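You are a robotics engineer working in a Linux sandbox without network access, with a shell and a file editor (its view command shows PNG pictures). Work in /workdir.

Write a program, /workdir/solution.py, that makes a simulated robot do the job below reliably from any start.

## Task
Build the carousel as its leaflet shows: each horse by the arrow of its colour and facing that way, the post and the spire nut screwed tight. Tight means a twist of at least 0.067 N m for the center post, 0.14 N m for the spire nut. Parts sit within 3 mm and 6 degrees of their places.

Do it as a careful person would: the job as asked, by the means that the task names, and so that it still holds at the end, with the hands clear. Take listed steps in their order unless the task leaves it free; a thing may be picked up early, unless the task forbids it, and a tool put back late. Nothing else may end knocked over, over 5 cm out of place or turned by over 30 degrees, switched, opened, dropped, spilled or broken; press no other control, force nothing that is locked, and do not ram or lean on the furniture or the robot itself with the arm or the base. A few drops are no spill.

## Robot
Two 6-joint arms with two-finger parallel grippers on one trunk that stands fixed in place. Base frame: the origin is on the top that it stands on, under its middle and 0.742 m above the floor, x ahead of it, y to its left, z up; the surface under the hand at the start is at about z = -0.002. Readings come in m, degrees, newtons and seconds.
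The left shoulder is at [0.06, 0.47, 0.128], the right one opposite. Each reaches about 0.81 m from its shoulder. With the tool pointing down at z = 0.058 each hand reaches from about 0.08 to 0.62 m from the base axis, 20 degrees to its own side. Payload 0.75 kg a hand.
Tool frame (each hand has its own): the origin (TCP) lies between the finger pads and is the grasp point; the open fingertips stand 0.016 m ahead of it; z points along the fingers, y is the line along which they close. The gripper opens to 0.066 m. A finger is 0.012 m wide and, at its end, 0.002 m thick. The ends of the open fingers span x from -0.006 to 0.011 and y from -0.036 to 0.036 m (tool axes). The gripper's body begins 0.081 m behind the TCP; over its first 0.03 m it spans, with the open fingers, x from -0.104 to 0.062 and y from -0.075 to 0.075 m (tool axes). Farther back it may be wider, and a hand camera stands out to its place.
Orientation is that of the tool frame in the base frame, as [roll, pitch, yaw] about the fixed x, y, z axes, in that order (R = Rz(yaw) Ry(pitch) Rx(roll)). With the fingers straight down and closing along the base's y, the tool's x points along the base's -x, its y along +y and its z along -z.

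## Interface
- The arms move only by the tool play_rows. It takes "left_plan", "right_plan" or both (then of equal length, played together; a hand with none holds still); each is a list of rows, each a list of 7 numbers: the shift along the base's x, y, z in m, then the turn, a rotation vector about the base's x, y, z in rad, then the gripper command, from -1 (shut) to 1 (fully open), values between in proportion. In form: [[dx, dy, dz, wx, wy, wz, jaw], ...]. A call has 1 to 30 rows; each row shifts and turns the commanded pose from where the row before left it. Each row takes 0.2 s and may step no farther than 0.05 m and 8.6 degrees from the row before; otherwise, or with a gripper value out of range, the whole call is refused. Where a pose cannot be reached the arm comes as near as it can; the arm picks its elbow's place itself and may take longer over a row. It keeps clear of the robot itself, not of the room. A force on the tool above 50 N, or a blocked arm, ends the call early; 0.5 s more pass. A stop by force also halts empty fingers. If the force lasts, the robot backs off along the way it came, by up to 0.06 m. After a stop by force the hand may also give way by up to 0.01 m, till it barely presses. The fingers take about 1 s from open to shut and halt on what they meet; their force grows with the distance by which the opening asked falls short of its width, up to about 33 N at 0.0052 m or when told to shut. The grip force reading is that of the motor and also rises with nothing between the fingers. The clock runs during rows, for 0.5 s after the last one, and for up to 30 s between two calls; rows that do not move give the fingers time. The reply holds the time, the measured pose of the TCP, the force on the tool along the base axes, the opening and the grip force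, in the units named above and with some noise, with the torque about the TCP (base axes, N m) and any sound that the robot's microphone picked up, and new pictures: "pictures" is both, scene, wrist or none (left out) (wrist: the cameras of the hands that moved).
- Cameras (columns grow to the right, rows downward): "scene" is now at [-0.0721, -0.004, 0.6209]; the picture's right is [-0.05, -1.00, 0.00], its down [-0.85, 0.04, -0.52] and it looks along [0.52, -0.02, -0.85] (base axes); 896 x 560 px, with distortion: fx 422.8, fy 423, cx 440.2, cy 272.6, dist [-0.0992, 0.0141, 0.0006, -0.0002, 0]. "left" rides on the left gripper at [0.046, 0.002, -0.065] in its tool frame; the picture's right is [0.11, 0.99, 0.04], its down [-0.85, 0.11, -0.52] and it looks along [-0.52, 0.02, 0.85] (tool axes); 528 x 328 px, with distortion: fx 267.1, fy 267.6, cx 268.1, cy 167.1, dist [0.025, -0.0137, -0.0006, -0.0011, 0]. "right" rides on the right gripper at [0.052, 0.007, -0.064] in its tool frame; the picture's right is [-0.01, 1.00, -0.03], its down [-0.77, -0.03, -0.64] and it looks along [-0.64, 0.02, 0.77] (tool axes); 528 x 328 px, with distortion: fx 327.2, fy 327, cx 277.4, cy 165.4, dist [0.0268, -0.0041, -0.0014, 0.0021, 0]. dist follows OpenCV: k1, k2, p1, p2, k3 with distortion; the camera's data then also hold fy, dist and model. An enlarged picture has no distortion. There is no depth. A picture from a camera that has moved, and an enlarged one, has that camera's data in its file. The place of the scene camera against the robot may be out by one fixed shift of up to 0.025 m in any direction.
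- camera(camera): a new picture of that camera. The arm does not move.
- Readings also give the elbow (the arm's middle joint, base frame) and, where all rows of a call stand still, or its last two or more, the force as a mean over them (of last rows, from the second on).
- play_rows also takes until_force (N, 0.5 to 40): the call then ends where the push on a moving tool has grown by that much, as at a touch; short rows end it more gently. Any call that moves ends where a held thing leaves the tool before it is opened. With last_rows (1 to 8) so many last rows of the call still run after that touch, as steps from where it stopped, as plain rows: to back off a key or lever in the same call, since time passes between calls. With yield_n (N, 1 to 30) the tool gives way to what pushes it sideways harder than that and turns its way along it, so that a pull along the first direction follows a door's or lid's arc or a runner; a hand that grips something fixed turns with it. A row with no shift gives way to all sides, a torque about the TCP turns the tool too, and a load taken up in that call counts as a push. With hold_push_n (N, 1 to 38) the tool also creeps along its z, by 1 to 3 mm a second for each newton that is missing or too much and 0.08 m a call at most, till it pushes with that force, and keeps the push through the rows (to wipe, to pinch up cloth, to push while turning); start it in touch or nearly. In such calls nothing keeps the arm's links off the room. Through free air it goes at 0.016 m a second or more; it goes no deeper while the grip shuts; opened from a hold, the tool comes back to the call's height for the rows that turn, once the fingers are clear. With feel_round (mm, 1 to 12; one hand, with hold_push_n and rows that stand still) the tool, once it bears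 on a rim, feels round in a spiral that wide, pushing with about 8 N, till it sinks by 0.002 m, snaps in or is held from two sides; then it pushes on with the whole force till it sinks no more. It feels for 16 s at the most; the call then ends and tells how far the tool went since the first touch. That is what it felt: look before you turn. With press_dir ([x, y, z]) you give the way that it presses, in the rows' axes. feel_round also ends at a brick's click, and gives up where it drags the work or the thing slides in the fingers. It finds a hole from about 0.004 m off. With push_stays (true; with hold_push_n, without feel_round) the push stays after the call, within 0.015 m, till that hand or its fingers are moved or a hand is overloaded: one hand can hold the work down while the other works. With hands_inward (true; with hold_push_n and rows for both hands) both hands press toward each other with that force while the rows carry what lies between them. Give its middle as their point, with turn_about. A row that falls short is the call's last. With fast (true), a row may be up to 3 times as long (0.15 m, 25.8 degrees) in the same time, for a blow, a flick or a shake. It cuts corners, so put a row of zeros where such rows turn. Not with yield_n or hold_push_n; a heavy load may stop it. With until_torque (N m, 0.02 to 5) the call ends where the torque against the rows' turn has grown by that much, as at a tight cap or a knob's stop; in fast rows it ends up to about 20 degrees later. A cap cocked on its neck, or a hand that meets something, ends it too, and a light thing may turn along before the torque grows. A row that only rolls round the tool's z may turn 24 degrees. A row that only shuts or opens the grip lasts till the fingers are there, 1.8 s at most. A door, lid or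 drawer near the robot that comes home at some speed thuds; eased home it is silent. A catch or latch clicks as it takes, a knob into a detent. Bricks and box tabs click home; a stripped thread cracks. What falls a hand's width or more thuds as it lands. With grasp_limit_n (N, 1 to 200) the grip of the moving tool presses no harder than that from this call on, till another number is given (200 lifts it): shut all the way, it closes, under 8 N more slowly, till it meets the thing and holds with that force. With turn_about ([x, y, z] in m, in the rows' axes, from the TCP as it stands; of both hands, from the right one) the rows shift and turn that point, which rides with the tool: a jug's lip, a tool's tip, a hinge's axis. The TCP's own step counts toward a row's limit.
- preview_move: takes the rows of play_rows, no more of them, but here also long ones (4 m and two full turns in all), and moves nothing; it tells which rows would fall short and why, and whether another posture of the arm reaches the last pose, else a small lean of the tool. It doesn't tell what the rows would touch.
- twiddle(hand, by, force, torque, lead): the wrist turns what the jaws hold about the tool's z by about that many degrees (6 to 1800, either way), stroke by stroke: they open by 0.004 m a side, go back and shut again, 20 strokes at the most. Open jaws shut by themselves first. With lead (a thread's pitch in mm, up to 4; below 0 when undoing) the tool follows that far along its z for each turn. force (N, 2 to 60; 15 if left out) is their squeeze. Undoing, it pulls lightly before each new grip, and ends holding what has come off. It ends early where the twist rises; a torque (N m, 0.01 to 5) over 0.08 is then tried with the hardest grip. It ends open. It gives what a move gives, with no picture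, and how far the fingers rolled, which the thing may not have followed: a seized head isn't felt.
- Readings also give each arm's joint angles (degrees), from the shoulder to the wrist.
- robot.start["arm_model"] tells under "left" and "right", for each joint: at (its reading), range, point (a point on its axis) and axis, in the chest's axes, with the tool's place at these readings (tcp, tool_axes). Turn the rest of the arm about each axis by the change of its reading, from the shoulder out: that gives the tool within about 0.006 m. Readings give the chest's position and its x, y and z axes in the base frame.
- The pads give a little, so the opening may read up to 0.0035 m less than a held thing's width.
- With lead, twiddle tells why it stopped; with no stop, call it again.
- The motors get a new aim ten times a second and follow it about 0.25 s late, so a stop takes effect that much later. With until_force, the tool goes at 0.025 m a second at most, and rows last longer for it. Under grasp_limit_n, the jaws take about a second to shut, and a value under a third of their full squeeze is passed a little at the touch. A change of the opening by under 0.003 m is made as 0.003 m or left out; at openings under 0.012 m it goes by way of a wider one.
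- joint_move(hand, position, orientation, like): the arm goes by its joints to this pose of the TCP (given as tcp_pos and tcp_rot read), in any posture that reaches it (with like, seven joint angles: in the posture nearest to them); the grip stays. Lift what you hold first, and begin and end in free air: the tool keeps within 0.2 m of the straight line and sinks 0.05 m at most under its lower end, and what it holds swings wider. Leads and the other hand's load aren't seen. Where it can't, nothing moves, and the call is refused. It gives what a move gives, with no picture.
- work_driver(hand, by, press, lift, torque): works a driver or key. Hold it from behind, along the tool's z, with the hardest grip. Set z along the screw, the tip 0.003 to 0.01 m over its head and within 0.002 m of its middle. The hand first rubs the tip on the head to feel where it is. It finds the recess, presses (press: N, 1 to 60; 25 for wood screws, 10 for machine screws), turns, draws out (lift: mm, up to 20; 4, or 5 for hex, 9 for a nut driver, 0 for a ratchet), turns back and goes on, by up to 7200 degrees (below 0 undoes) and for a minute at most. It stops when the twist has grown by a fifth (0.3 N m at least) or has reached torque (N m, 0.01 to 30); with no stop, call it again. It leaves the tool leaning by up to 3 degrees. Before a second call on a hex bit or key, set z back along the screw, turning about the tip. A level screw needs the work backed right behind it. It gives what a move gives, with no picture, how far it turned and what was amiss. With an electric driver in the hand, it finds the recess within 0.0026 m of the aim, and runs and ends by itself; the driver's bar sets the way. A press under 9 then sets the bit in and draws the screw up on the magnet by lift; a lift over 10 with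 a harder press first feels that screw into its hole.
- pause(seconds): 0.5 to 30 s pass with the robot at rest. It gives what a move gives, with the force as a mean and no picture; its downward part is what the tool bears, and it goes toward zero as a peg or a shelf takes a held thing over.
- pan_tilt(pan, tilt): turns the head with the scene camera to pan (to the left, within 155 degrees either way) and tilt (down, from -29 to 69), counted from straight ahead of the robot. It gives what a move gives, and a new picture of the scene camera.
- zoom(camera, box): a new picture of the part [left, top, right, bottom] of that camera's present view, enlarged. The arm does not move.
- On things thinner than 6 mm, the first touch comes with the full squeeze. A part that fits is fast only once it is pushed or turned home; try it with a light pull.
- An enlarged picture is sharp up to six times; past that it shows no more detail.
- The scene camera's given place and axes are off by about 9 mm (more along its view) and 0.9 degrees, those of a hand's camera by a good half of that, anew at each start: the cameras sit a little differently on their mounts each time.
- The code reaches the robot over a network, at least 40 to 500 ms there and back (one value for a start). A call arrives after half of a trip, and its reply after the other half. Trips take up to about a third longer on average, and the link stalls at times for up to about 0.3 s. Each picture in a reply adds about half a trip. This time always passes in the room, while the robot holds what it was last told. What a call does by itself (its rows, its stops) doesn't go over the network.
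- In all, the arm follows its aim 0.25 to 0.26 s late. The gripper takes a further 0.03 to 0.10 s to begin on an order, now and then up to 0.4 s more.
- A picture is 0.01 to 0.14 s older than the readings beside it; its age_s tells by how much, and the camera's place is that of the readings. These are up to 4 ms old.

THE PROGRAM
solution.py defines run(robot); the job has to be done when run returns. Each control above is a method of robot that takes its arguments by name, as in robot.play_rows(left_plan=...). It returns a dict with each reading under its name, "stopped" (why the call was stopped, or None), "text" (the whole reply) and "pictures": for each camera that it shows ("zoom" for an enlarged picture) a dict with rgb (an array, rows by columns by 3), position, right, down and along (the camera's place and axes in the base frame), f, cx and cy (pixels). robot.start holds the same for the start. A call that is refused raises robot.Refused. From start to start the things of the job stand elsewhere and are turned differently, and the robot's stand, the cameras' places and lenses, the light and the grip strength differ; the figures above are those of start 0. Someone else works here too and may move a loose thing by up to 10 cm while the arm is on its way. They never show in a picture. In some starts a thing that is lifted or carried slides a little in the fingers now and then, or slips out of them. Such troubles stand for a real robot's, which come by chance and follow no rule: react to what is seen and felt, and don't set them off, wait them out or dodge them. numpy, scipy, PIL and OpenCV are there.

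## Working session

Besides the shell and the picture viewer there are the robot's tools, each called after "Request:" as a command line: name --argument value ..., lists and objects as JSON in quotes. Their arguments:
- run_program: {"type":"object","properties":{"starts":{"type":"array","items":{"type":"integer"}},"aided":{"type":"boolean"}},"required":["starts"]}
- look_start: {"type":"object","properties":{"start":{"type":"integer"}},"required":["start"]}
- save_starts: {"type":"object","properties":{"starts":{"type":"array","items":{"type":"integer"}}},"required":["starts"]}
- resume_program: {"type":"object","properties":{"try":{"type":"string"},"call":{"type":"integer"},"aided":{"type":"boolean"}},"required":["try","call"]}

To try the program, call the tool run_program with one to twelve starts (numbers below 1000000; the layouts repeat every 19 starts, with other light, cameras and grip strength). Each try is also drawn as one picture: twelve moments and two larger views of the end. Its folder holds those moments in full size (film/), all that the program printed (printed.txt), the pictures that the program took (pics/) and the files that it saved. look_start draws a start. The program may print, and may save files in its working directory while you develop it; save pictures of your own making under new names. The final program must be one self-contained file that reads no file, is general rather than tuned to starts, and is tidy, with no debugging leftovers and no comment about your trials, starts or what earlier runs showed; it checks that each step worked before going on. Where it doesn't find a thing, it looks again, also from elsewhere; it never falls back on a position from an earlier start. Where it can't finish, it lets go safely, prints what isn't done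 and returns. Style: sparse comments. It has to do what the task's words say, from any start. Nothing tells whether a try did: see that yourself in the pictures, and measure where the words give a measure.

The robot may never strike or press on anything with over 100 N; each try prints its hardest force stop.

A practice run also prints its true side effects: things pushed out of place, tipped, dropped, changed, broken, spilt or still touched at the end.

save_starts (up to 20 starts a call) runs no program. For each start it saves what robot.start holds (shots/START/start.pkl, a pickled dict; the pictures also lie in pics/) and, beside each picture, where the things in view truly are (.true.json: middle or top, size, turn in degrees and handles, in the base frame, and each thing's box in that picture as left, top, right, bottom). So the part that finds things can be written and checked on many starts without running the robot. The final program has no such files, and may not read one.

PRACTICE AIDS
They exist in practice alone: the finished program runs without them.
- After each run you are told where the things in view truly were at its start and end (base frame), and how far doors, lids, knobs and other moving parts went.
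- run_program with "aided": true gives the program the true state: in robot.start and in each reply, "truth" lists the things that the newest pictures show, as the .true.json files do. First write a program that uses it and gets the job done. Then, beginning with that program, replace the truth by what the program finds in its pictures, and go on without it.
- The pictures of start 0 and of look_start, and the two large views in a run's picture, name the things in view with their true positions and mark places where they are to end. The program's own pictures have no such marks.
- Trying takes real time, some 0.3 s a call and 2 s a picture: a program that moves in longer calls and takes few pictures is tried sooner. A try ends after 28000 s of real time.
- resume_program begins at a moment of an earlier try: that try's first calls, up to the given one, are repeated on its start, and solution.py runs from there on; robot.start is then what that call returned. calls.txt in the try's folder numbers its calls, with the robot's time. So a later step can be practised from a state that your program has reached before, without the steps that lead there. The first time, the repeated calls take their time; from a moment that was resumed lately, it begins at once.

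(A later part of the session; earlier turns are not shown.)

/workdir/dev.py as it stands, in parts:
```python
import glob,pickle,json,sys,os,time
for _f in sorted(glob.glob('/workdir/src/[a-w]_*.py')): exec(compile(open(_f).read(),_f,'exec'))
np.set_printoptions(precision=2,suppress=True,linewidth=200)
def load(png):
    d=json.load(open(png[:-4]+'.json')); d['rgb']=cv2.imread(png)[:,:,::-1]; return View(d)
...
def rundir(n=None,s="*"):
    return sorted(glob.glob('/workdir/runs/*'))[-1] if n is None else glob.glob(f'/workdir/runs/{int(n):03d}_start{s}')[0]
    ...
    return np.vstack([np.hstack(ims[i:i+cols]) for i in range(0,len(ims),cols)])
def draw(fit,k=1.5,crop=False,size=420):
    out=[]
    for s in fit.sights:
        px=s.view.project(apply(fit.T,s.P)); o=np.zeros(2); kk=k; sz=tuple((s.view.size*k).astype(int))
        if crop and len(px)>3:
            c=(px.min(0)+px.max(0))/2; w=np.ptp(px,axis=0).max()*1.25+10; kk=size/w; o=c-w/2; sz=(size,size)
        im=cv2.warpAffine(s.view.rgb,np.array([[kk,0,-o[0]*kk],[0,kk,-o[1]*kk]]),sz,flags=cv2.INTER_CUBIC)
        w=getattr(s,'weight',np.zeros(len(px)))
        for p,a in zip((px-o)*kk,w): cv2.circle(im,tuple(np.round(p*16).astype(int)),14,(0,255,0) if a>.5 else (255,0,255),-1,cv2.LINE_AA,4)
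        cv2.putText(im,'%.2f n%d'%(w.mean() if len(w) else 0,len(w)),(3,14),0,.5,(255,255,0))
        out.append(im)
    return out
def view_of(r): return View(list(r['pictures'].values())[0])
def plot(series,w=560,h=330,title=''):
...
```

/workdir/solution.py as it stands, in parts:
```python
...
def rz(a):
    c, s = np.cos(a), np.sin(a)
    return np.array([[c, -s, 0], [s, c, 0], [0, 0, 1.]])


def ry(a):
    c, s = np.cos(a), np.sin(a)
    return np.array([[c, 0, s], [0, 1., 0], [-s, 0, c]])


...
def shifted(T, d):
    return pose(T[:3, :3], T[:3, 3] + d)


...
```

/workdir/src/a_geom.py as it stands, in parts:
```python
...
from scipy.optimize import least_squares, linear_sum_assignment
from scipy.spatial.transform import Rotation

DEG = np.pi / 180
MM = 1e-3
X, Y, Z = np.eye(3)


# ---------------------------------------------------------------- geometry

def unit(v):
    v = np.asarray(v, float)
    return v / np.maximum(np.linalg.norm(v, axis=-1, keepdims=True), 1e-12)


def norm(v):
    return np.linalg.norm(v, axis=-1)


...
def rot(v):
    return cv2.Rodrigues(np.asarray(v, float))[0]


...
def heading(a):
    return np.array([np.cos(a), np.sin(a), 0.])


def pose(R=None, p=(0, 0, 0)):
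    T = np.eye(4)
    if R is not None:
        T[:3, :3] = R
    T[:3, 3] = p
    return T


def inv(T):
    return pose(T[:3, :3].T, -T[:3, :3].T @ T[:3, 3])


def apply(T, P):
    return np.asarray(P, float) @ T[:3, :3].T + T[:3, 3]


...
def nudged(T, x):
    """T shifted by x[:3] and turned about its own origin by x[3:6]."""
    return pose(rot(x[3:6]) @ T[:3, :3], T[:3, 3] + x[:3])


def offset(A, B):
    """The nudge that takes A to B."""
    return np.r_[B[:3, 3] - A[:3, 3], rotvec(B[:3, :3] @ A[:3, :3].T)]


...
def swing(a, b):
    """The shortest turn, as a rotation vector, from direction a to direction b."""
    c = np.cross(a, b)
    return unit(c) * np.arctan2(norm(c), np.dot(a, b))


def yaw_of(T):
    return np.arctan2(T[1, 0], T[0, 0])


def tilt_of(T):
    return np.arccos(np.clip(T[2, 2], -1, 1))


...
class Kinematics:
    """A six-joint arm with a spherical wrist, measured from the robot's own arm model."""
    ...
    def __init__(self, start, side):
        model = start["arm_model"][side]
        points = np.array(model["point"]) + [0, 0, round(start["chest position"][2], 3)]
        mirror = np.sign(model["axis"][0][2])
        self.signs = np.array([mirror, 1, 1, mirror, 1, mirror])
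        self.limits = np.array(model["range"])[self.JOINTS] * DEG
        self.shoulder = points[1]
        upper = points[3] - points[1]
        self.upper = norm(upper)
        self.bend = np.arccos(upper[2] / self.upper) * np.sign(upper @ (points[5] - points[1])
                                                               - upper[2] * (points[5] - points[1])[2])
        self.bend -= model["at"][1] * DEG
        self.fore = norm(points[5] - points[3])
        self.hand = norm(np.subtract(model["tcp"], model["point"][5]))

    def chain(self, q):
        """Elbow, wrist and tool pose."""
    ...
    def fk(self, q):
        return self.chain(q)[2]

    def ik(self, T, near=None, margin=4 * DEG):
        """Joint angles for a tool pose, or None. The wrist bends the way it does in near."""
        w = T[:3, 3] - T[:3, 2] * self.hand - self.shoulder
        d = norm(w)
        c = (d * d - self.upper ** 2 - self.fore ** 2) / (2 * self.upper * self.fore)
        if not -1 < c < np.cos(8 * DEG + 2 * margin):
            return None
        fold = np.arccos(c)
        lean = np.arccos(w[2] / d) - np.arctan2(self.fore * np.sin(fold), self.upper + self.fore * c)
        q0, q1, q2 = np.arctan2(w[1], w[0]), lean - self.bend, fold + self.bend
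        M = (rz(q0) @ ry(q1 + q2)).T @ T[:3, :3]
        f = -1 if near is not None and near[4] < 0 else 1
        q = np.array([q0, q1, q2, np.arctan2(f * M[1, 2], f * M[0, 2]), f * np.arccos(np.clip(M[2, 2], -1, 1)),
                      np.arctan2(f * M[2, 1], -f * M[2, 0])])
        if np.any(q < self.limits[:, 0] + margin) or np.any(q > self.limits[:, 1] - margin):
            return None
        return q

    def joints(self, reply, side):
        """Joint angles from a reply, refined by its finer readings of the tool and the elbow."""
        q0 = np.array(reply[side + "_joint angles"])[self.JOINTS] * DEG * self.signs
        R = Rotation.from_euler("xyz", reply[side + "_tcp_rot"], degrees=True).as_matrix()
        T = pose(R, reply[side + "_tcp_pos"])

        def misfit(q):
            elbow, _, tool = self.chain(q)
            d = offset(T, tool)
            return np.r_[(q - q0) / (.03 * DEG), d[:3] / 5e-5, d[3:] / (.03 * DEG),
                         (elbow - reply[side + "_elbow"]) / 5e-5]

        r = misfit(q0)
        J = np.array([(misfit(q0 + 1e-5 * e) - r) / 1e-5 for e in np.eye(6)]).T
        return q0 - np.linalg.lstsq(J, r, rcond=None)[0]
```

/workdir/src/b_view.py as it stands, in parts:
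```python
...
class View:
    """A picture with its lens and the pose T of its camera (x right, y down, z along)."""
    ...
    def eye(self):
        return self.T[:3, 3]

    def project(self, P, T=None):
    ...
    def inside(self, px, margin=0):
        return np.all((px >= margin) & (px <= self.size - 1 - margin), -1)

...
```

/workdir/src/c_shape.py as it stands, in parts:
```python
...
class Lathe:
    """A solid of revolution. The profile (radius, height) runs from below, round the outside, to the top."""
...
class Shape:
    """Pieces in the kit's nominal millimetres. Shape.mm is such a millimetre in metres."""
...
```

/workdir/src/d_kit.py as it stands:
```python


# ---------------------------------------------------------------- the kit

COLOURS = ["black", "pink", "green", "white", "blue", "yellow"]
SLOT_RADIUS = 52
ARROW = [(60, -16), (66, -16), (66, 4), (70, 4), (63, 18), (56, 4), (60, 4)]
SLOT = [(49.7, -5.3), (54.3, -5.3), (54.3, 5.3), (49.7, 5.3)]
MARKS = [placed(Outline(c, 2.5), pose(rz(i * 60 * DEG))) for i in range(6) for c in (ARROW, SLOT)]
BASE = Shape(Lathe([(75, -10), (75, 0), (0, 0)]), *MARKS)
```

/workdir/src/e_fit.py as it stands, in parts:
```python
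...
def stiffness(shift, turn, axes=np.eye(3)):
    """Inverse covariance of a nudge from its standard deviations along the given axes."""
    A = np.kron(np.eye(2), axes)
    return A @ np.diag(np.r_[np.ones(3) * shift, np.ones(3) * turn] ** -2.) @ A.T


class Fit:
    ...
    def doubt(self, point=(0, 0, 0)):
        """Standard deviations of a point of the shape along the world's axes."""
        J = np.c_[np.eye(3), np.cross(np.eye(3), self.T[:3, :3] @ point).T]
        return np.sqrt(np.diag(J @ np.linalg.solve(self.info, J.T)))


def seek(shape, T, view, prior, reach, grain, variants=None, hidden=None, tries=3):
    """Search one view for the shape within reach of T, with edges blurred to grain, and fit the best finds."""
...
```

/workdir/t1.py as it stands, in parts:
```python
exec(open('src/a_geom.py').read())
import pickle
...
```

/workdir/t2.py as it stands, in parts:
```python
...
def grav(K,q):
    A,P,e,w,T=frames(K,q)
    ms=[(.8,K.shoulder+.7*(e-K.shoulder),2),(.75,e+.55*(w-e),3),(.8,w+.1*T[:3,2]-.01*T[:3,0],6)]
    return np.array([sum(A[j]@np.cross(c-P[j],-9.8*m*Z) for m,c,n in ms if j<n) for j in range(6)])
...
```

```bash
cd /workdir && python3 - <<'E'
s=open('src/a_geom.py').read()
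a=s.index("        upper = points[3] - points[1]"); b=s.index("        self.fore =")
s=s[:a]+'''        self.upper = norm(points[3] - points[1])
        self.bend = swing(Z, points[3] - points[1]) @ model["axis"][1] - model["at"][1] * DEG
'''+s[b:]
s=s.replace('''    def ik(self, T, near=None, margin=4 * DEG):
        """Joint angles for a tool pose, or None. The wrist bends the way it does in near."""''','''    def jacobian(self, q, point):
        """How a point of the hand shifts and turns with each joint."""
        elbow, wrist, T = self.chain(q)
        across, fore = heading(q[0] + np.pi / 2), unit(wrist - elbow)
        axes = np.array([Z, across, across, fore, rot(q[3] * fore) @ across, T[:3, 2]])
        levers = apply(T, point) - [self.shoulder, self.shoulder, elbow, wrist, wrist, wrist]
        return np.c_[np.cross(axes, levers), axes].T

    def weight(self, q):
        """The torque of the arm's own weight on each joint, roughly."""
        elbow, wrist, T = self.chain(q)
        out, across = heading(q[0]), heading(q[0] + np.pi / 2)
        hand = .78 * T[:3, 2] - .08 * T[:3, 0]
        fore = hand + 11.9 * (wrist - elbow)
        upper = fore + 20.7 * (elbow - self.shoulder)
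        a, b = hand @ out, hand @ across
        return np.array([0, upper @ out, fore @ out, -b * np.sin(q[1] + q[2]),
                         a * np.cos(q[3]) + b * np.sin(q[3]) * np.cos(q[1] + q[2]), .08 * T[2, 1]])

    def ik(self, T):
        """Joint angles for a tool pose, with the elbow up and the wrist bent forward, or None."""''')
s=s.replace("if not -1 < c < np.cos(8 * DEG + 2 * margin):","if not -1 < c < 1:")
a=s.index("        f = -1 if near"); b=s.index("    def joints(")
s=s[:a]+'''        return np.array([q0, q1, q2, np.arctan2(M[1, 2], M[0, 2]), tilt_of(M), np.arctan2(M[2, 1], -M[2, 0])])

'''+s[b:]
s=s.replace('''X, Y, Z = np.eye(3)
''','''X, Y, Z = np.eye(3)


class Mishap(Exception):
    """A step didn't go as planned."""
''')
s=s.replace('''def yaw_of(T):''','''def between(a, b, count):
    return [a + (b - a) * t for t in np.arange(1, count + 1) / count]


def yaw_of(T):''')
open('src/a_geom.py','w').write(s)
E
cat > src/f_arm.py <<'E'


# ---------------------------------------------------------------- an arm

class Arm:
    """Moves in true joint angles. The readings differ from them, and each joint trails its aim by some slack."""
    OPEN = 66 * MM
    SLACK = np.array([.2, 1.15, .5, .3, .25, .25]) * DEG
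    JITTER = np.array([.05, .08, .12, .06, .08, .08]) * DEG

    def __init__(self, robot, side):
        self.robot, self.side = robot, side
        self.kin = Kinematics(robot.start, side)
        self.errors = np.zeros((3, 6))  # of the camera's mount, of the joints' zeros, and their sag
        self.note(robot.start)
        self.lens = View(robot.start["pictures"][side])
        self.bracket = inv(self.kin.fk(self.read)) @ self.lens.told
        self.aim, self.slack = self.read.copy(), self.SLACK.copy()
        self.doubt = np.array([np.diag([s, .2 * s]) ** 2 for s in self.SLACK])
        self.opening = self.OPEN
        self.load = None

    def note(self, reply):
        self.reply = reply
        self.read = self.kin.joints(reply, self.side)
        self.gap = reply[self.side + "_finger_gap"]

    def true(self, read):
        return read + self.errors[1] + self.errors[2] * self.kin.weight(read)

    def reading(self, q):
        read = q - self.errors[1]
        for _ in range(2):
            read = read + q - self.true(read)
        return read

    @property
    def q(self):
        return self.true(self.read)

    @property
    def T(self):
        return self.kin.fk(self.q)

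    @property
    def mount(self):
        return nudged(self.bracket, self.errors[0])

    def solve(self, T, margin=5 * DEG):
        """True joint angles for a pose that keep off the limits, the stretched elbow and the straight wrist."""
        q = self.kin.ik(T)
        if q is None:
            return None
        low, high = self.kin.limits.T.copy()
        low[2], low[4] = self.kin.bend + 8 * DEG + margin, 12 * DEG + margin
        both = np.array([q, q - self.errors[1]])
        return q if np.all((both > low + margin) & (both < high - margin)) else None

    def send(self, aims, **options):
        """Play one row for each aim. Returns why the robot stopped, if it did."""
        jaw = float(np.clip(2 * self.opening / self.OPEN - 1, -1, 1))
        rows, at = [], self.kin.fk(self.aim)
        for aim in aims:
            to = self.kin.fk(aim)
            step = offset(at, to)
            count = int(max(norm(step[:3]) / .049, norm(step[3:]) / (8.5 * DEG))) + 1
            rows += [(step / count).tolist() + [jaw]] * count
            at, self.aim = to, aim.copy()
        for part in np.array_split(rows, (len(rows) + 29) // 30):
            self.note(self.robot.play_rows(**{self.side + "_plan": part.tolist()}, **options))
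            if self.reply["stopped"]:
                self.lose_aim()
                return self.reply["stopped"]
        return None

    def lose_aim(self):
        self.aim = self.read.copy()
        self.doubt[:, 0, 0] += (3 * DEG) ** 2

    def follow(self, path, free=True):
        """Run through joint angles, a row each. In free air this also shows where the aim and the slack are."""
        want = np.array([self.read] + [self.reading(q) for q in path])
        way, aims = np.zeros(6), []
        for a, b in zip(want, want[1:]):
            way = np.where(np.abs(b - a) > .002 * DEG, np.sign(b - a), way)
            aims += [a + way * self.slack] * (not aims) + [b + way * self.slack]
        stopped = self.send(aims + aims[-1:])
        if stopped:
            raise Mishap(f"the {self.side} arm was stopped: {stopped}")
        if free:
            travel = np.abs(want[-1] - want[0]).max()
            for j in np.flatnonzero(way):
                h = np.array([1, way[j]])
                P = self.doubt[j] + np.diag([self.JITTER[j] + .02 * travel, .005 * self.slack[j]]) ** 2
                gain = P @ h / (h @ P @ h + self.JITTER[j] ** 2)
                fix = gain * (self.aim[j] - way[j] * self.slack[j] - self.read[j])
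                self.aim[j] -= fix[0]
                self.slack[j] = np.clip(self.slack[j] + fix[1], .3 * self.SLACK[j], 2.5 * self.SLACK[j])
                self.doubt[j] = P - np.outer(gain, h @ P)

    def sweep(self, corners):
        """Go straight in joint space from corner to corner, easing in and out."""
        path, a = [], self.q
        for b in corners:
            poses = [self.kin.fk(q) for q in [a] + between(a, b, 6)]
            steps = np.array([offset(A, B) for A, B in zip(poses, poses[1:])])
            rows = int(6 * max(norm(steps[:, :3]).max() / .032, norm(steps[:, 3:]).max() / (5.5 * DEG))) + 3
            path += [a + (b - a) * t * t * (3 - 2 * t) for t in between(0, 1, rows)]
            a = b
        self.follow(path + [a])

    def trace(self, poses, free=True):
        path = [self.solve(T, 0) for T in poses]
        if any(q is None for q in path):
            raise Mishap(f"the {self.side} arm can't reach on")
        self.follow(path, free)

    def glide(self, T, pace=6 * MM, free=True):
        """Go along a straight line, by pace each row."""
        A = self.T
        step = offset(A, T)
        rows = int(max(norm(step[:3]), .08 * norm(step[3:])) / pace) + 1
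        self.trace([nudged(A, step * t * t * (3 - 2 * t)) for t in between(0, 1, rows)], free)

    def settle(self, T, point, tolerance, along=Z, tries=10):
        """Edge a point of the hand up to where it is in pose T, by as few joints as will do.

        The tolerances are for: across and along the given direction, tilt, and turn about the vertical."""
        W = np.diag(1 / np.array(tolerance)[[0, 0, 1, 2, 2, 3]])
        W[:2, 2] = -along[:2] / along[2] / tolerance[0]
        for left in range(tries, -1, -1):
            q = self.q
            miss = W @ offset(self.T @ pose(p=point), T @ pose(p=point))
            if max(norm(miss[:2]), np.abs(miss).max()) < 1 or not left:
                return norm(miss[:2]) * tolerance[0]
            J, moves = W @ self.kin.jacobian(q, point), []
            for used in list(itertools.product((0, 1), repeat=6))[1:]:
                A = J * used
                step = np.linalg.solve(A.T @ A + np.eye(6) / (2 * DEG) ** 2, A.T @ miss)
                moves.append((np.sum((miss - A @ step) ** 2) + np.sum((A * (self.JITTER + .1 * np.abs(step))) ** 2), step))
            useful = [m for m in moves if norm(miss - J @ m[1]) < max(.8 * norm(miss), .9)] or moves
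            step = min(useful, key=lambda m: m[0])[1]
            self.follow(between(q, q + step, int(np.abs(step).max() / DEG) + 1))

    def grip(self, opening, force=200):
        self.opening = opening
        self.send([self.aim] * 2, grasp_limit_n=force)
E
cat > src/g_room.py <<'E'


# ---------------------------------------------------------------- keeping clear

def box(low, high):
    return pose(p=np.add(low, high) / 2), np.subtract(high, low) / 2, False


def can(radius, low, high):
    return pose(p=(0, 0, (low + high) / 2)), np.array([radius, radius, (high - low) / 2]), True


def rod(a, b, radius):
    return pose(rot(swing(Z, b - a)), (a + b) / 2), np.array([radius, radius, norm(b - a) / 2]), True


def stood(hull, T, mm):
    """The solids of a hull that is given in millimetres, at a pose."""
    return [(T @ pose(A[:3, :3], A[:3, 3] * mm), half * mm, is_round) for A, half, is_round in hull]


def balls_of(solids):
    """Balls (x, y, z, radius) that about cover the outside of some solids."""
    balls = []
    for T, half, is_round in solids:
        r = half.min()
        xs, ys, zs = (np.linspace(r - h, h - r, int(np.ceil((h - r) / max(.6 * r, 4 * MM) - .2)) + 1) for h in half)
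        if is_round:
            turns = np.linspace(0, 2 * np.pi, min(3 * len(xs) - 2, 24), endpoint=False)
            points = [xs[-1] * heading(a) + z * Z for a in turns for z in zs]
        else:
            points = list(itertools.product(xs, ys, zs))
        balls += [[*p, r] for p in apply(T, points)]
    return np.array(balls)


class Solids:
    """Boxes and cylinders on a table."""

    def __init__(self, solids, floor=-1.):
        self.axes = np.stack([T[:3, :3].T for T, _, _ in solids], -1)
        self.origin = np.stack([T[:3, 3] @ T[:3, :3] for T, _, _ in solids], -1)[:, None]
        self.half = np.stack([half for _, half, _ in solids], -1)[:, None]
        self.round = np.array([is_round for _, _, is_round in solids])
        self.floor = floor

    def distances(self, P, which=slice(None)):
        x, y, z = np.abs(P @ self.axes[..., which] - self.origin[..., which])
        is_round = self.round[which]
        d = np.array([np.where(is_round, np.sqrt(x * x + y * y), x), np.where(is_round, 0, y), z]) - self.half[..., which]
        return np.sqrt(np.sum(np.maximum(d, 0) ** 2, 0)) + np.minimum(d.max(0), 0)

    def gap(self, P, radii, enough=.06):
        middle = P.mean(0)
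        near = self.distances(middle[None])[0] < (norm(P - middle) + radii).max() + enough
        d = self.distances(P, near).min(1, initial=1.)
        return min((np.minimum(d, P[:, 2] - self.floor) - radii).min(), enough)


def finger_balls():
    balls = []
    for z in (15, 11, 7, 2, -4, -11, -19, -28, -39, -52, -68):
        wide, r = np.interp(z, [-55, 16], [30, 6]), np.interp(z, [-55, 16], [13.5, 1])
        balls += [(x, r, z, r) for x in np.linspace(r - wide, wide - r, 4)]
    return np.array(balls) * MM


FINGER = finger_balls()
HAND = [box((-22, -77, -110), (22, 77, -79)), box((-130, -26, -176), (-58, 26, -104)),
        box((-60, -30, -170), (30, 30, -108)), box((20, -9, -94), (68, 15, -68))]
HAND_BALLS = balls_of(stood(HAND, np.eye(4), MM)) + [0, 0, 0, 3 * MM]
MAST = [can(.065, 0, .05), rod(np.array([.01, 0, 0]), np.array([-.1, 0, .6]), .03),
        box((-.17, -.07, .55), (-.03, .07, .68))]


def pedestal(arm):
    return stood([can(75, -130, 20), box((-200, -105, -130), (105, 105, -118)), box((-200, -60, -130), (0, 60, -60))],
                 pose(p=arm.kin.shoulder), MM)


class Space:
    """The room that one arm has, with its fingers at some opening and perhaps a load (balls in the tool frame)."""

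    def __init__(self, arm, solids, opening, load=None):
        self.arm, self.solids = arm, solids
        finger = FINGER + [0, opening / 2, 0, 0]
        self.balls = np.vstack([HAND_BALLS, finger, finger * [1, -1, 1, 1]] + ([] if load is None else [load]))

    def gap(self, q):
        shoulder = self.arm.kin.shoulder
        elbow, wrist, T = self.arm.kin.chain(q)
        P, radii = apply(T, self.balls[:, :3]), self.balls[:, 3]
        links = np.array(between(shoulder, elbow, 6)[1:] + between(elbow, wrist, 7))
        gap = min(self.solids.gap(P, radii), self.solids.gap(links, .048))
        if norm(P - shoulder).min() < .3:
            gap = min(gap, Solids(pedestal(self.arm) + [rod(shoulder, elbow, .045)]).gap(P, radii))
        return min(gap, .1 * max(80 * DEG - q[4], 165 * DEG - abs(q[5])))  # the hand's bracket by the forearm

    def passes(self, a, b, margin):
        """Whether the straight way in joint space is free. Its ends may be nearer to things than the margin."""
        length = np.abs(b - a) @ [.5, .5, .4, .25, .25, .12] + 1e-6
        first, last = self.gap(a), self.gap(b)
        s = 0.
        while s < length:
            gap = self.gap(a + (b - a) * s / length)
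            if gap < min(margin, first - 2 * MM + .04 * s, last - 2 * MM + .04 * (length - s)):
                return False
            s += max(gap, 8 * MM)
        return True

    def route(self, a, b, margin):
        """Corners of a free way from a to b, or None."""
        if self.passes(a, b, margin):
            return [b]
        random = np.random.default_rng(0)
        spread = np.array([.25, .3, .3, .2, .3, .3])
        low, high = self.arm.kin.limits.T + [[12 * DEG], [-12 * DEG]]
        low[[2, 4]] = 35 * DEG, 25 * DEG
        nodes, free = [a, b], {(0, 1): False}
        for wide in (.4, .8, 1.5):
            for t in np.tile([0, 0, .25, .5, .75, 1, 1], 4):
                q = np.clip(a + (b - a) * t + wide * (spread * random.normal(size=6) - [0, .4, 0, 0, 0, 0]), low, high)
                if self.gap(q) > margin:
                    nodes.append(q)
            lengths = norm((np.array(nodes)[:, None] - nodes) * [1, 1, .8, .4, .4, .3]) + .15
            while True:
                for (i, j), ok in free.items():
                    lengths[i, j] = lengths[j, i] = lengths[i, j] * ok
                before = dijkstra(lengths, indices=1, return_predecessors=True)[1]
                if before[0] < 0:
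                    break
                way = [0]
                while way[-1] != 1:
                    way.append(before[way[-1]])
                for leg in map(tuple, map(sorted, zip(way, way[1:]))):
                    if leg not in free:
                        free[leg] = self.passes(nodes[leg[0]], nodes[leg[1]], margin)
                    if not free[leg]:
                        break
                else:
                    return [nodes[i] for i in way[1:]]
        return None
E
sed -i 's/^from scipy.spatial.transform/from scipy.sparse.csgraph import dijkstra\nfrom scipy.spatial.transform/' src/a_geom.py
cat > t.py <<'E'
exec(open('t2.py').read().split('for run in')[0])
st=pickle.load(open('shots/0/start.pkl','rb'))
for s in ('left','right'):
    K=Kinematics(st,s); print(K.bend/DEG)
    q=np.array([.3,.4,1.1,.7,1.,.5]); print(grav(K,q),K.weight(q), K.ik(K.fk(q)))
print(len(HAND_BALLS),len(FINGER))
E
python3 t.py
```

```text
11.220922516742418
[ 0.    7.62  4.07 -0.37  0.41  0.06] [ 0.    7.63  4.08 -0.37  0.41  0.06] [0.3 0.4 1.1 0.7 1.  0.5]
11.221588793363837
[ 0.    7.62  4.07 -0.37  0.41  0.06] [ 0.    7.63  4.08 -0.37  0.41  0.06] [0.3 0.4 1.1 0.7 1.  0.5]
25 44
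```

```bash
cd /workdir && cat >> src/b_view.py <<'E'


class Camera:
    def __init__(self, robot, name, arm=None):
        self.robot, self.name, self.arm = robot, name, arm
        self.lens = View(robot.start["pictures"][name])
        self.fix = np.eye(4)

    @property
    def T(self):
        return self.arm.T @ self.arm.mount if self.arm else self.lens.told @ self.fix

    def covers(self, P, margin=0):
        return (apply(inv(self.T), P)[..., 2] > .02) & self.lens.inside(self.lens.project(P, self.T), margin)

    def shot(self, points=None, margin=0):
        """A new picture, enlarged to the points and a margin round them if there are any."""
        zoom = 1
        if points is not None:
            T, size = self.T, self.lens.size
            px = self.lens.project(np.reshape(points, (-1, 1, 3)) + margin * np.vstack([T[:3, :2].T, -T[:3, :2].T]), T)
            low, high = np.clip([px.min((0, 1)), px.max((0, 1))], 0, size)
            zoom = min(*size / (high - low + 1), 6)
        if zoom < 1.15:
            reply = self.robot.camera(camera=self.name)
        else:
            low = np.clip((low + high - size / zoom) / 2, 0, size - size / zoom)
            reply = self.robot.zoom(camera=self.name, box=[int(v) for v in (*low, *low + size / zoom)])
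        view = View(*reply["pictures"].values())
        view.T, view.camera = self.T, self
        return view
E
python3 - <<'E'
s=open('/workdir/src/d_kit.py').read()
s=s.replace("Lathe([(75, -10), (75, 0), (0, 0)])","Lathe([(75.35, -10), (75.35, 0), (0, 0)])").replace("(49.7, -5.3), (54.3, -5.3), (54.3, 5.3), (49.7, 5.3)","(49.65, -5.3), (54.2, -5.3), (54.2, 5.3), (49.65, 5.3)")
open('/workdir/src/d_kit.py','w').write(s)
E
git init -q . 2>/dev/null; mv src/d_kit.py src/h_kit.py
cat > src/i_bench.py <<'E'


# ---------------------------------------------------------------- the robot among the things

def aimed(eye, at, roll=0):
    """The pose of a camera that looks at a point; without roll, its hand hangs below it."""
    along = unit(at - eye)
    right = unit(np.cross(along, Z))
    return pose(np.column_stack([right, np.cross(along, right), along]) @ rz(roll), eye)


def leaning(p, azimuth, lean, roll=0):
    """A tool pose with the wrist leaning toward an azimuth. Without roll, the camera is on top."""
    return pose(rz(azimuth) @ ry(np.pi + lean) @ rz(roll), p)


class Bench:
    def __init__(self, robot):
        self.robot = robot
        self.arms = [Arm(robot, side) for side in ("left", "right")]
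        for arm, other in zip(self.arms, self.arms[::-1]):
            arm.camera, arm.other = Camera(robot, arm.side, arm), other
        self.scene = Camera(robot, "scene")
        self.things = {}
        self.table = -.004

    def limbs(self, arm, q=None):
        elbow, wrist, T = arm.kin.chain(arm.q if q is None else q)
        y = arm.gap / 2 / MM
        fingers = [box((-x, min(s * y, s * (y + t)), low), (x, max(s * y, s * (y + t)), high)) for s in (-1, 1)
                   for x, t, low, high in ((9, 5, 6, 17), (13, 9, -6, 6), (20, 16, -28, -6), (30, 27, -81, -28))]
        return stood(HAND + fingers, T, MM) + [rod(arm.kin.shoulder, elbow, .05), rod(elbow, wrist, .045),
                                               rod(wrist - .04 * T[:3, 2], wrist + .04 * T[:3, 2], .04),
                                               rod(elbow - .05 * Z, elbow + .05 * Z, .05)]

    def clutter(self, without=()):
        return MAST + [s for t in self.things.values() if t not in without and not t.holder for s in t.solids()]

    def space(self, arm, without=(), alone=False):
        solids = self.clutter(without) + pedestal(arm.other)
        if not alone:
            solids += self.limbs(arm.other) + (arm.other.load.solids() if arm.other.load else [])
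        load = balls_of(arm.load.solids(inv(arm.T) @ arm.load.T)) if arm.load else None
        return Space(arm, Solids(solids, self.table), arm.gap, load)

    def travel(self, arm, q, margin=.025):
        """Go to some joint angles round everything, if need be after getting the other arm out of the way."""
        for part in (1, 1, .4):
            space = self.space(arm)
            if space.gap(q) >= min(margin * part, self.space(arm, alone=True).gap(q)):
                corners = space.route(arm.q, q, margin * part)
                if corners:
                    return arm.sweep(corners)
            if norm(q - self.rest(arm)) > .1:
                self.park(arm.other)
        raise Mishap(f"the {arm.side} arm has no free way")

    def rest(self, arm):
        return arm.kin.ik(leaning(arm.kin.shoulder * [1, 1.05, 1] + [.23, 0, .2], np.pi, 20 * DEG))

    def park(self, arm):
        if norm(arm.q - self.rest(arm)) > .1:
            self.travel(arm, self.rest(arm))

    def screen(self, without=(), moved=()):
        """A test for points that the arms or the things hide in a view."""
        solids = Solids(self.clutter(without) + [s for arm in self.arms for s in self.limbs(arm) + pedestal(arm)]
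                        + [s for arm in self.arms if arm.load and arm.load not in without for s in arm.load.solids()])
        return lambda P, view: solids.block(P, view.eye)
E
python3 - <<'E'
s=open('/workdir/src/g_room.py').read()
s=s.replace('''

def finger_balls''','''
    def block(self, P, eye):
        """Which points have a solid on their line of sight, short of the camera's own housing."""
        start = P @ self.axes - self.origin
        along = unit(eye - P) @ self.axes + 1e-9
        sides = np.array([(-self.half - start) / along, (self.half - start) / along])
        enter, leave = sides.min(0), sides.max(0)
        a, b = np.sum(along[:2] ** 2, 0), np.sum(along[:2] * start[:2], 0)
        spread = b * b - a * (np.sum(start[:2] ** 2, 0) - self.half[0] ** 2)
        chord = np.where(self.round, np.sign(spread) * np.sqrt(np.abs(spread)) / a, np.inf)
        enter = np.maximum(np.maximum(enter.max(0), -b / a - chord), MM)
        leave = np.minimum(np.minimum(leave.min(0), -b / a + chord), norm(eye - P)[:, None] - .025)
        return np.any(enter < leave, 1)


def finger_balls''')
open('/workdir/src/g_room.py','w').write(s)
E
cat > src/j_calib.py <<'E'


# ---------------------------------------------------------------- calibration on the platform's marks

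def slopes(f, x):
    r = f(x)
    return r, np.array([(f(x + 1e-6 * e) - r) / 1e-6 for e in np.eye(len(x))]).T


class Calibration:
    """Finds the arms' errors, the base's place and the kit's size from hand pictures of the platform."""
    SPREAD = np.r_[.03, .03, .006, .1, .04, np.tile(np.r_[[.006] * 3, [.01] * 3, [2 * DEG] * 3, [4 * DEG] * 3,
                                                          [.1 * DEG] * 2, [.4 * DEG] * 4], 2)]

    def __init__(self, bench):
        self.bench, self.base = bench, bench.things["base"]
        self.guess = self.base.T
        self.x = np.zeros(41)
        self.x[4] = Shape.mm / MM - 1
        self.info = np.diag(self.SPREAD ** -2.)
        self.sightings = []

    def columns(self, arm):
        return np.r_[0:5, np.arange(18) + 5 + 18 * self.bench.arms.index(arm)]

    def place(self, x):
        return nudged(self.guess, np.r_[x[:3], 0, 0, x[3]])

    def misfit(self, arm, read, seen):
        """How far a sighting lies from the base's place, and how that changes with the unknowns."""
        weight = arm.kin.weight(read)

        def miss(x):
            camera = arm.kin.fk(read + x[11:17] + x[17:] * weight) @ nudged(arm.bracket, x[5:11])
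            return offset(self.place(x), camera @ pose(seen[:3, :3], seen[:3, 3] * (1 + x[4])))

        J = np.zeros((6, 41))
        r, J[:, self.columns(arm)] = slopes(miss, self.x[self.columns(arm)])
        return r, J

    def sighting(self, camera, T):
        seen = inv(camera) @ T
        return pose(seen[:3, :3], seen[:3, 3] * MM / Shape.mm)

    def weights(self, camera, spread):
        lever = np.eye(6)
        lever[:3, 3:] = np.cross(np.eye(3), self.base.T[:3, 3] - camera[:3, 3]).T
        return np.linalg.inv(spread + lever @ np.linalg.inv(stiffness(.25 * MM, .06 * DEG)) @ lever.T)

    def solve(self):
        H = np.diag(self.SPREAD ** -2.)
        g = H @ self.x
        self.strains = []
        for arm, read, seen, W in self.sightings:
            r, J = self.misfit(arm, read, seen)
            self.strains.append(r @ W @ r)
            W = W / np.sqrt(1 + r @ W @ r / 30)
            H, g = H + J.T @ W @ J, g + J.T @ W @ r
        self.x, self.info = self.x - np.linalg.solve(H, g), H
        for arm in self.bench.arms:
            arm.errors = self.x[self.columns(arm)[5:]].reshape(3, 6)
        self.base.T, Shape.mm = self.place(self.x), MM * (1 + self.x[4])

    def viewpoints(self, arm, count=60):
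        random, space, middle = np.random.default_rng(1), self.bench.space(arm, alone=True), self.base.T[:3, 3]
        found = []
        for _ in range(6000):
            azimuth, roll, rise, far = random.uniform([-np.pi, -np.pi, .6, .2], [np.pi, np.pi, 1.5, .42])
            camera = aimed(middle + far * (heading(azimuth) * np.cos(rise) + Z * np.sin(rise)), middle, roll)
            q = arm.solve(camera @ inv(arm.mount), 10 * DEG)
            if q is not None and abs(q[3]) < 70 * DEG and space.gap(q) > .055:
                J = self.misfit(arm, q, self.sighting(camera, self.base.T))[1]
                found.append((q, J.T @ self.weights(camera, np.linalg.inv(stiffness(.2 * MM, .15 * DEG))) @ J))
                if len(found) == count:
                    break
        return found

    def watch(self, arm):
        """Take one picture of the platform and learn from it. Returns whether it showed the platform."""
        camera, T = arm.camera.T, self.base.T
        J = self.misfit(arm, arm.read, self.sighting(camera, T))[1]
        spread = np.sqrt(np.diag(J @ np.linalg.solve(self.info, J.T)))
        shift, turn = spread[:3].max() + MM, spread[3:].max() + .01
        view = arm.camera.shot(T[:3, 3], .08 + 2.5 * shift)
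        ray = unit(T[:3, 3] - view.eye)
        variants = [nudged(T, np.r_[min(a * shift, .02) * ray, b * turn * ray]) for a in (-1, 0, 1) for b in (-1, 0, 1)]
        fit = seek(PLATFORM, T, view, stiffness(3 * shift, 3 * turn), 2.5 * shift, min(2 * MM, shift / 2), variants,
                   self.bench.screen([self.base]))
        trace("cal", arm.side, fit, shift * 1000, offset(T, fit.T) * 1000)
        if fit.share < .5 or fit.support < 120:
            return False
        self.sightings.append((arm, arm.read, self.sighting(camera, fit.T), self.weights(camera, np.linalg.inv(fit.info))))
        for _ in range(2):
            self.solve()
        return True

    def run(self, arm, count=9):
        choices, good = self.viewpoints(arm), 0
        for _ in range(min(2 * count, len(choices))):
            gains = [np.linalg.slogdet(self.info + H)[1] - .5 * norm(q - arm.q) for q, H in choices]
            self.bench.travel(arm, choices.pop(int(np.argmax(gains)))[0], .05)
            good += self.watch(arm)
            if good == count:
                return
        raise Mishap(f"the {arm.side} hand's camera doesn't find the platform")
E
python3 - <<'E'
s=open('/workdir/src/h_kit.py').read()
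s=s.replace("BASE = Shape","PLATFORM = Shape")
s+='''

class Thing:
    """Something on the table or in a hand. While it is held, its pose follows the hand."""

    def __init__(self, name, T, hull, shape=None):
        self.name, self.hull, self.shape = name, hull, shape
        self.holder = None
        self.T = T

    @property
    def T(self):
        return self.holder.T @ self.local if self.holder else self.local

    @T.setter
    def T(self, T):
        self.local = inv(self.holder.T) @ T if self.holder else T

    def solids(self, T=None):
        return stood(self.hull, self.T if T is None else T, Shape.mm)
'''
open('/workdir/src/h_kit.py','w').write(s)
E
cat > src/x_dev.py <<'E'

import pickle,time,os,sys
np.set_printoptions(precision=2,suppress=True,linewidth=200)
LOG=[]; _N=[0]
def draw(fit,k=1.5,crop=True,size=420):
    out=[]
    for s in fit.sights:
        px=s.view.project(apply(fit.T,s.P)+getattr(s,'shift',0)); o=np.zeros(2); kk=k; sz=tuple((s.view.size*k).astype(int))
        if crop:
            c,w=((px.min(0)+px.max(0))/2,np.ptp(px,axis=0).max()*1.25+20) if len(px)>3 else (s.view.size/2,s.view.size[0])
            kk=size/w; o=c-w/2; sz=(size,size)
        im=cv2.warpAffine(s.view.rgb,np.array([[kk,0,-o[0]*kk],[0,kk,-o[1]*kk]]),sz,flags=cv2.INTER_CUBIC)
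        w=getattr(s,'weight',np.zeros(len(px)))
        for p,a in zip((px-o)*kk,w): cv2.circle(im,tuple(np.round(p*16).astype(int)),12,(0,255,0) if a>.5 else (255,0,255),-1,cv2.LINE_AA,4)
        cv2.putText(im,'%.2f n%d'%(w.mean() if len(w) else 0,len(w)),(3,14),0,.5,(255,255,0))
        out.append(im)
    return out
def trace(*a):
    o=[]
    for x in a:
        if isinstance(x,Fit):
            _N[0]+=1; o.append('[#%d %s n%d st%.0f]'%(_N[0],' '.join('%.2f'%s for s in x.shares),x.support,x.strain))
            if x.sights and not globals().get('OFFLINE'):
                os.makedirs('fits',exist_ok=True); im=np.hstack(draw(x)); cv2.putText(im,'#%d'%_N[0],(3,410),0,.6,(255,255,0)); cv2.imwrite('fits/%03d.jpg'%_N[0],im[:,:,::-1])
        elif isinstance(x,float): o.append('%.2f'%x)
        else: o.append(str(x))
    print('c%d'%CALLS[0],*o,flush=True)
CALLS=[0]
class Counted:
    def __init__(s,r): s.r=r; s.start=r.start; s.Refused=r.Refused; s.truth={}; s.keep(r.start)
    def keep(s,rep):
        t=rep.get('truth') or []
        for x in (t['things'] if isinstance(t,dict) else t): s.truth[x['name']]=x
    def __getattr__(s,n):
        if n.startswith('__') or n=='r': raise AttributeError(n)
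        def f(**k):
            CALLS[0]+=1; rep=getattr(s.r,n)(**k); s.keep(rep); return rep
        return f
def keep(tag,view,**more):
    v=object.__new__(View); v.__dict__.update({k:x for k,x in view.__dict__.items() if k not in('camera','tensors','maps')})
    LOG.append(dict(tag=tag,view=v.__dict__,mm=Shape.mm,**more))
def dump(): pickle.dump(LOG,open('log.pkl','wb'))
def mmdeg(d): return d/np.r_[[MM]*3,[DEG]*3]
def truth_boxes(b):
    th=b.robot.truth; t=th['carousel base']; Shape.mm=MM*t['size'][0]/.16; b.table=t['foot_top_z'][0]; yaw=t['yaw']*DEG
    c=np.array(t['centre'])-.008*heading(yaw+np.pi/2); c[2]=t['foot_top_z'][1]-.012
    b.things['base']=Thing('base',pose(rz(yaw+120*DEG),c),[can(95,-59,-5),can(76,-10,0)])
    for n,t in th.items():
        if n!='carousel base':
            h=np.array(t['size'])/2/Shape.mm; b.things[n]=Thing(n,pose(rz(t['yaw']*DEG),t['centre']),[box(-h,h)])
E
cat > e.py <<'E'
def run(robot):
    robot=Counted(robot); b=Bench(robot); truth_boxes(b)
    for a in b.arms: b.park(a)
    keep('scene',b.scene.shot()); truth_boxes(b); B0=b.things['base'].T; mm0=Shape.mm
    lf=b.things['carousel leaflet'].T
    keep('leaf',b.scene.shot(apply(lf,[[-.2,0,.06],[.2,0,.06]]),.03))
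    c=Calibration(b)
    for a in b.arms:
        c.run(a); b.park(a); trace('slack',a.slack/DEG)
    trace(mmdeg(offset(B0,c.base.T)),Shape.mm/mm0*100,np.array(c.strains),np.sqrt(np.diag(np.linalg.inv(c.info)))[:5]*1000)
    for a in b.arms: trace(mmdeg(a.errors[0]),a.errors[1]/DEG,a.errors[2]/DEG)
    B=c.base.T; rng=np.random.default_rng(0)
    for a in b.arms:
        az=np.arctan2(*(a.kin.shoulder-B[:3,3])[1::-1]); p=B[:3,3]+Z*.1+heading(az)*.04
        T=leaning(p,az,20*DEG); b.travel(a,a.solve(T)); tip=[0,0,.08]
        for i in range(8):
            G=shifted(T,rng.uniform(-1,1,3)*[.003,.003,0]+Z*.02*(i%2)); a.glide(G); e=mmdeg(offset(G@pose(p=tip),a.T@pose(p=tip))); n=CALLS[0]
            a.settle(G,tip,[.25*MM,1*MM,.7*DEG,DEG]); trace(e,CALLS[0]-n,mmdeg(offset(G@pose(p=tip),a.T@pose(p=tip))))
        trace('slack',a.slack/DEG); b.park(a)
    dump(); print(time.process_time())
E
cat > mk.sh <<'E'
cat src/[a-w]_*.py src/x_dev.py ${1:-e.py} > solution.py && python3 -c "import ast;ast.parse(open('solution.py').read())"
E
rm src/x_simple.py; sh mk.sh
python3 - <<'E'
s=open('/workdir/dev.py').read()
s=s.replace("[a-w]_*.py","[a-x]_*.py")
a=s.index("def draw(");b=s.index("def view_of")
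s=s[:a]+'''OFFLINE=True
def log(n=None,s="*"):
    L=pickle.load(open(rundir(n,s)+'/log.pkl','rb'))
    for e in L:
        v=object.__new__(View); v.__dict__.update(e['view']); e['view']=v
    return L
class Fake:
    Refused=Exception
    def __init__(s,n):
        s.start=pickle.load(open(f'/workdir/shots/{n}/start.pkl','rb')); s.truth={}
        for f in glob.glob(f'/workdir/shots/{n%19+19}/pics/*.true.json')+glob.glob(f'/workdir/shots/{n}/pics/*.true.json'):
            for t in json.load(open(f))['things']: s.truth[t['name']]=t
'''+s[b:]
open('/workdir/dev.py','w').write(s)
E
cat > t.py <<'E'
from dev import *
for s in (0,12,14):
    b=Bench(Fake(s)); truth_boxes(b); c=Calibration(b)
    for a in b.arms:
        t=time.time(); r=b.space(a).route(a.q,b.rest(a),.025); print(np.array(r)/DEG,time.time()-t); a.read=b.rest(a)
    for a in b.arms:
        t=time.time(); V=c.viewpoints(a); print(len(V),time.time()-t); t=time.time()
        print([len(b.space(a).route(V[i][0],V[i+1][0],.05) or []) for i in range(20)],time.time()-t)
E
python3 t.py
```

```text
[[   8.27  -33.81  103.26   -2.82   90.75 -172.26]] 0.029168128967285156
[[ -8.27 -33.81 103.27   2.82  90.73 172.26]] 0.026940107345581055
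60 0.5487291812896729
[1, 1, 1, 1, 1, 1, 1, 1, 1, 1, 2, 1, 2, 1, 1, 1, 1, 1, 1, 1] 0.2328205108642578
60 0.520754337310791
[1, 1, 1, 1, 1, 1, 1, 1, 1, 1, 1, 1, 1, 1, 1, 1, 1, 1, 1, 1] 0.1715095043182373
[[   8.27  -33.83  103.29   -2.82   90.73 -172.26]] 0.0181124210357666
[[ -8.27 -33.82 103.28   2.82  90.73 172.26]] 0.028063535690307617
60 0.6579592227935791
[1, 1, 1, 1, 1, 1, 1, 1, 1, 1, 1, 1, 2, 1, 1, 1, 1, 2, 2, 1] 0.22252893447875977
60 0.5096776485443115
[1, 1, 1, 1, 1, 1, 1, 1, 2, 1, 1, 1, 1, 1, 1, 1, 1, 1, 1, 1] 0.27066946029663086
[[   8.27  -33.82  103.25   -2.82   90.76 -172.26]] 0.029155969619750977
[[ -8.27 -33.81 103.27   2.82  90.73 172.26]] 0.01764392852783203
60 0.5436389446258545
[1, 2, 2, 2, 3, 1, 1, 1, 1, 2, 1, 1, 1, 1, 1, 1, 1, 1, 1, 1] 0.5787327289581299
60 0.5400493144989014
[1, 3, 1, 1, 1, 1, 2, 2, 1, 1, 1, 1, 2, 2, 1, 1, 1, 1, 2, 1] 1.11667799949646
```

```bash
cd /workdir && python3 - <<'E'
s=open('/workdir/src/i_bench.py').read()
s=s.replace("Without roll, the camera is on top.","Without roll, the camera is on that side too.").replace("ry(np.pi + lean) @ rz(roll)","ry(np.pi + lean) @ rz(np.pi + roll)").replace("; without roll, its hand hangs below it","")
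open('/workdir/src/i_bench.py','w').write(s)
E
sh mk.sh
```

```text
(no output)
```

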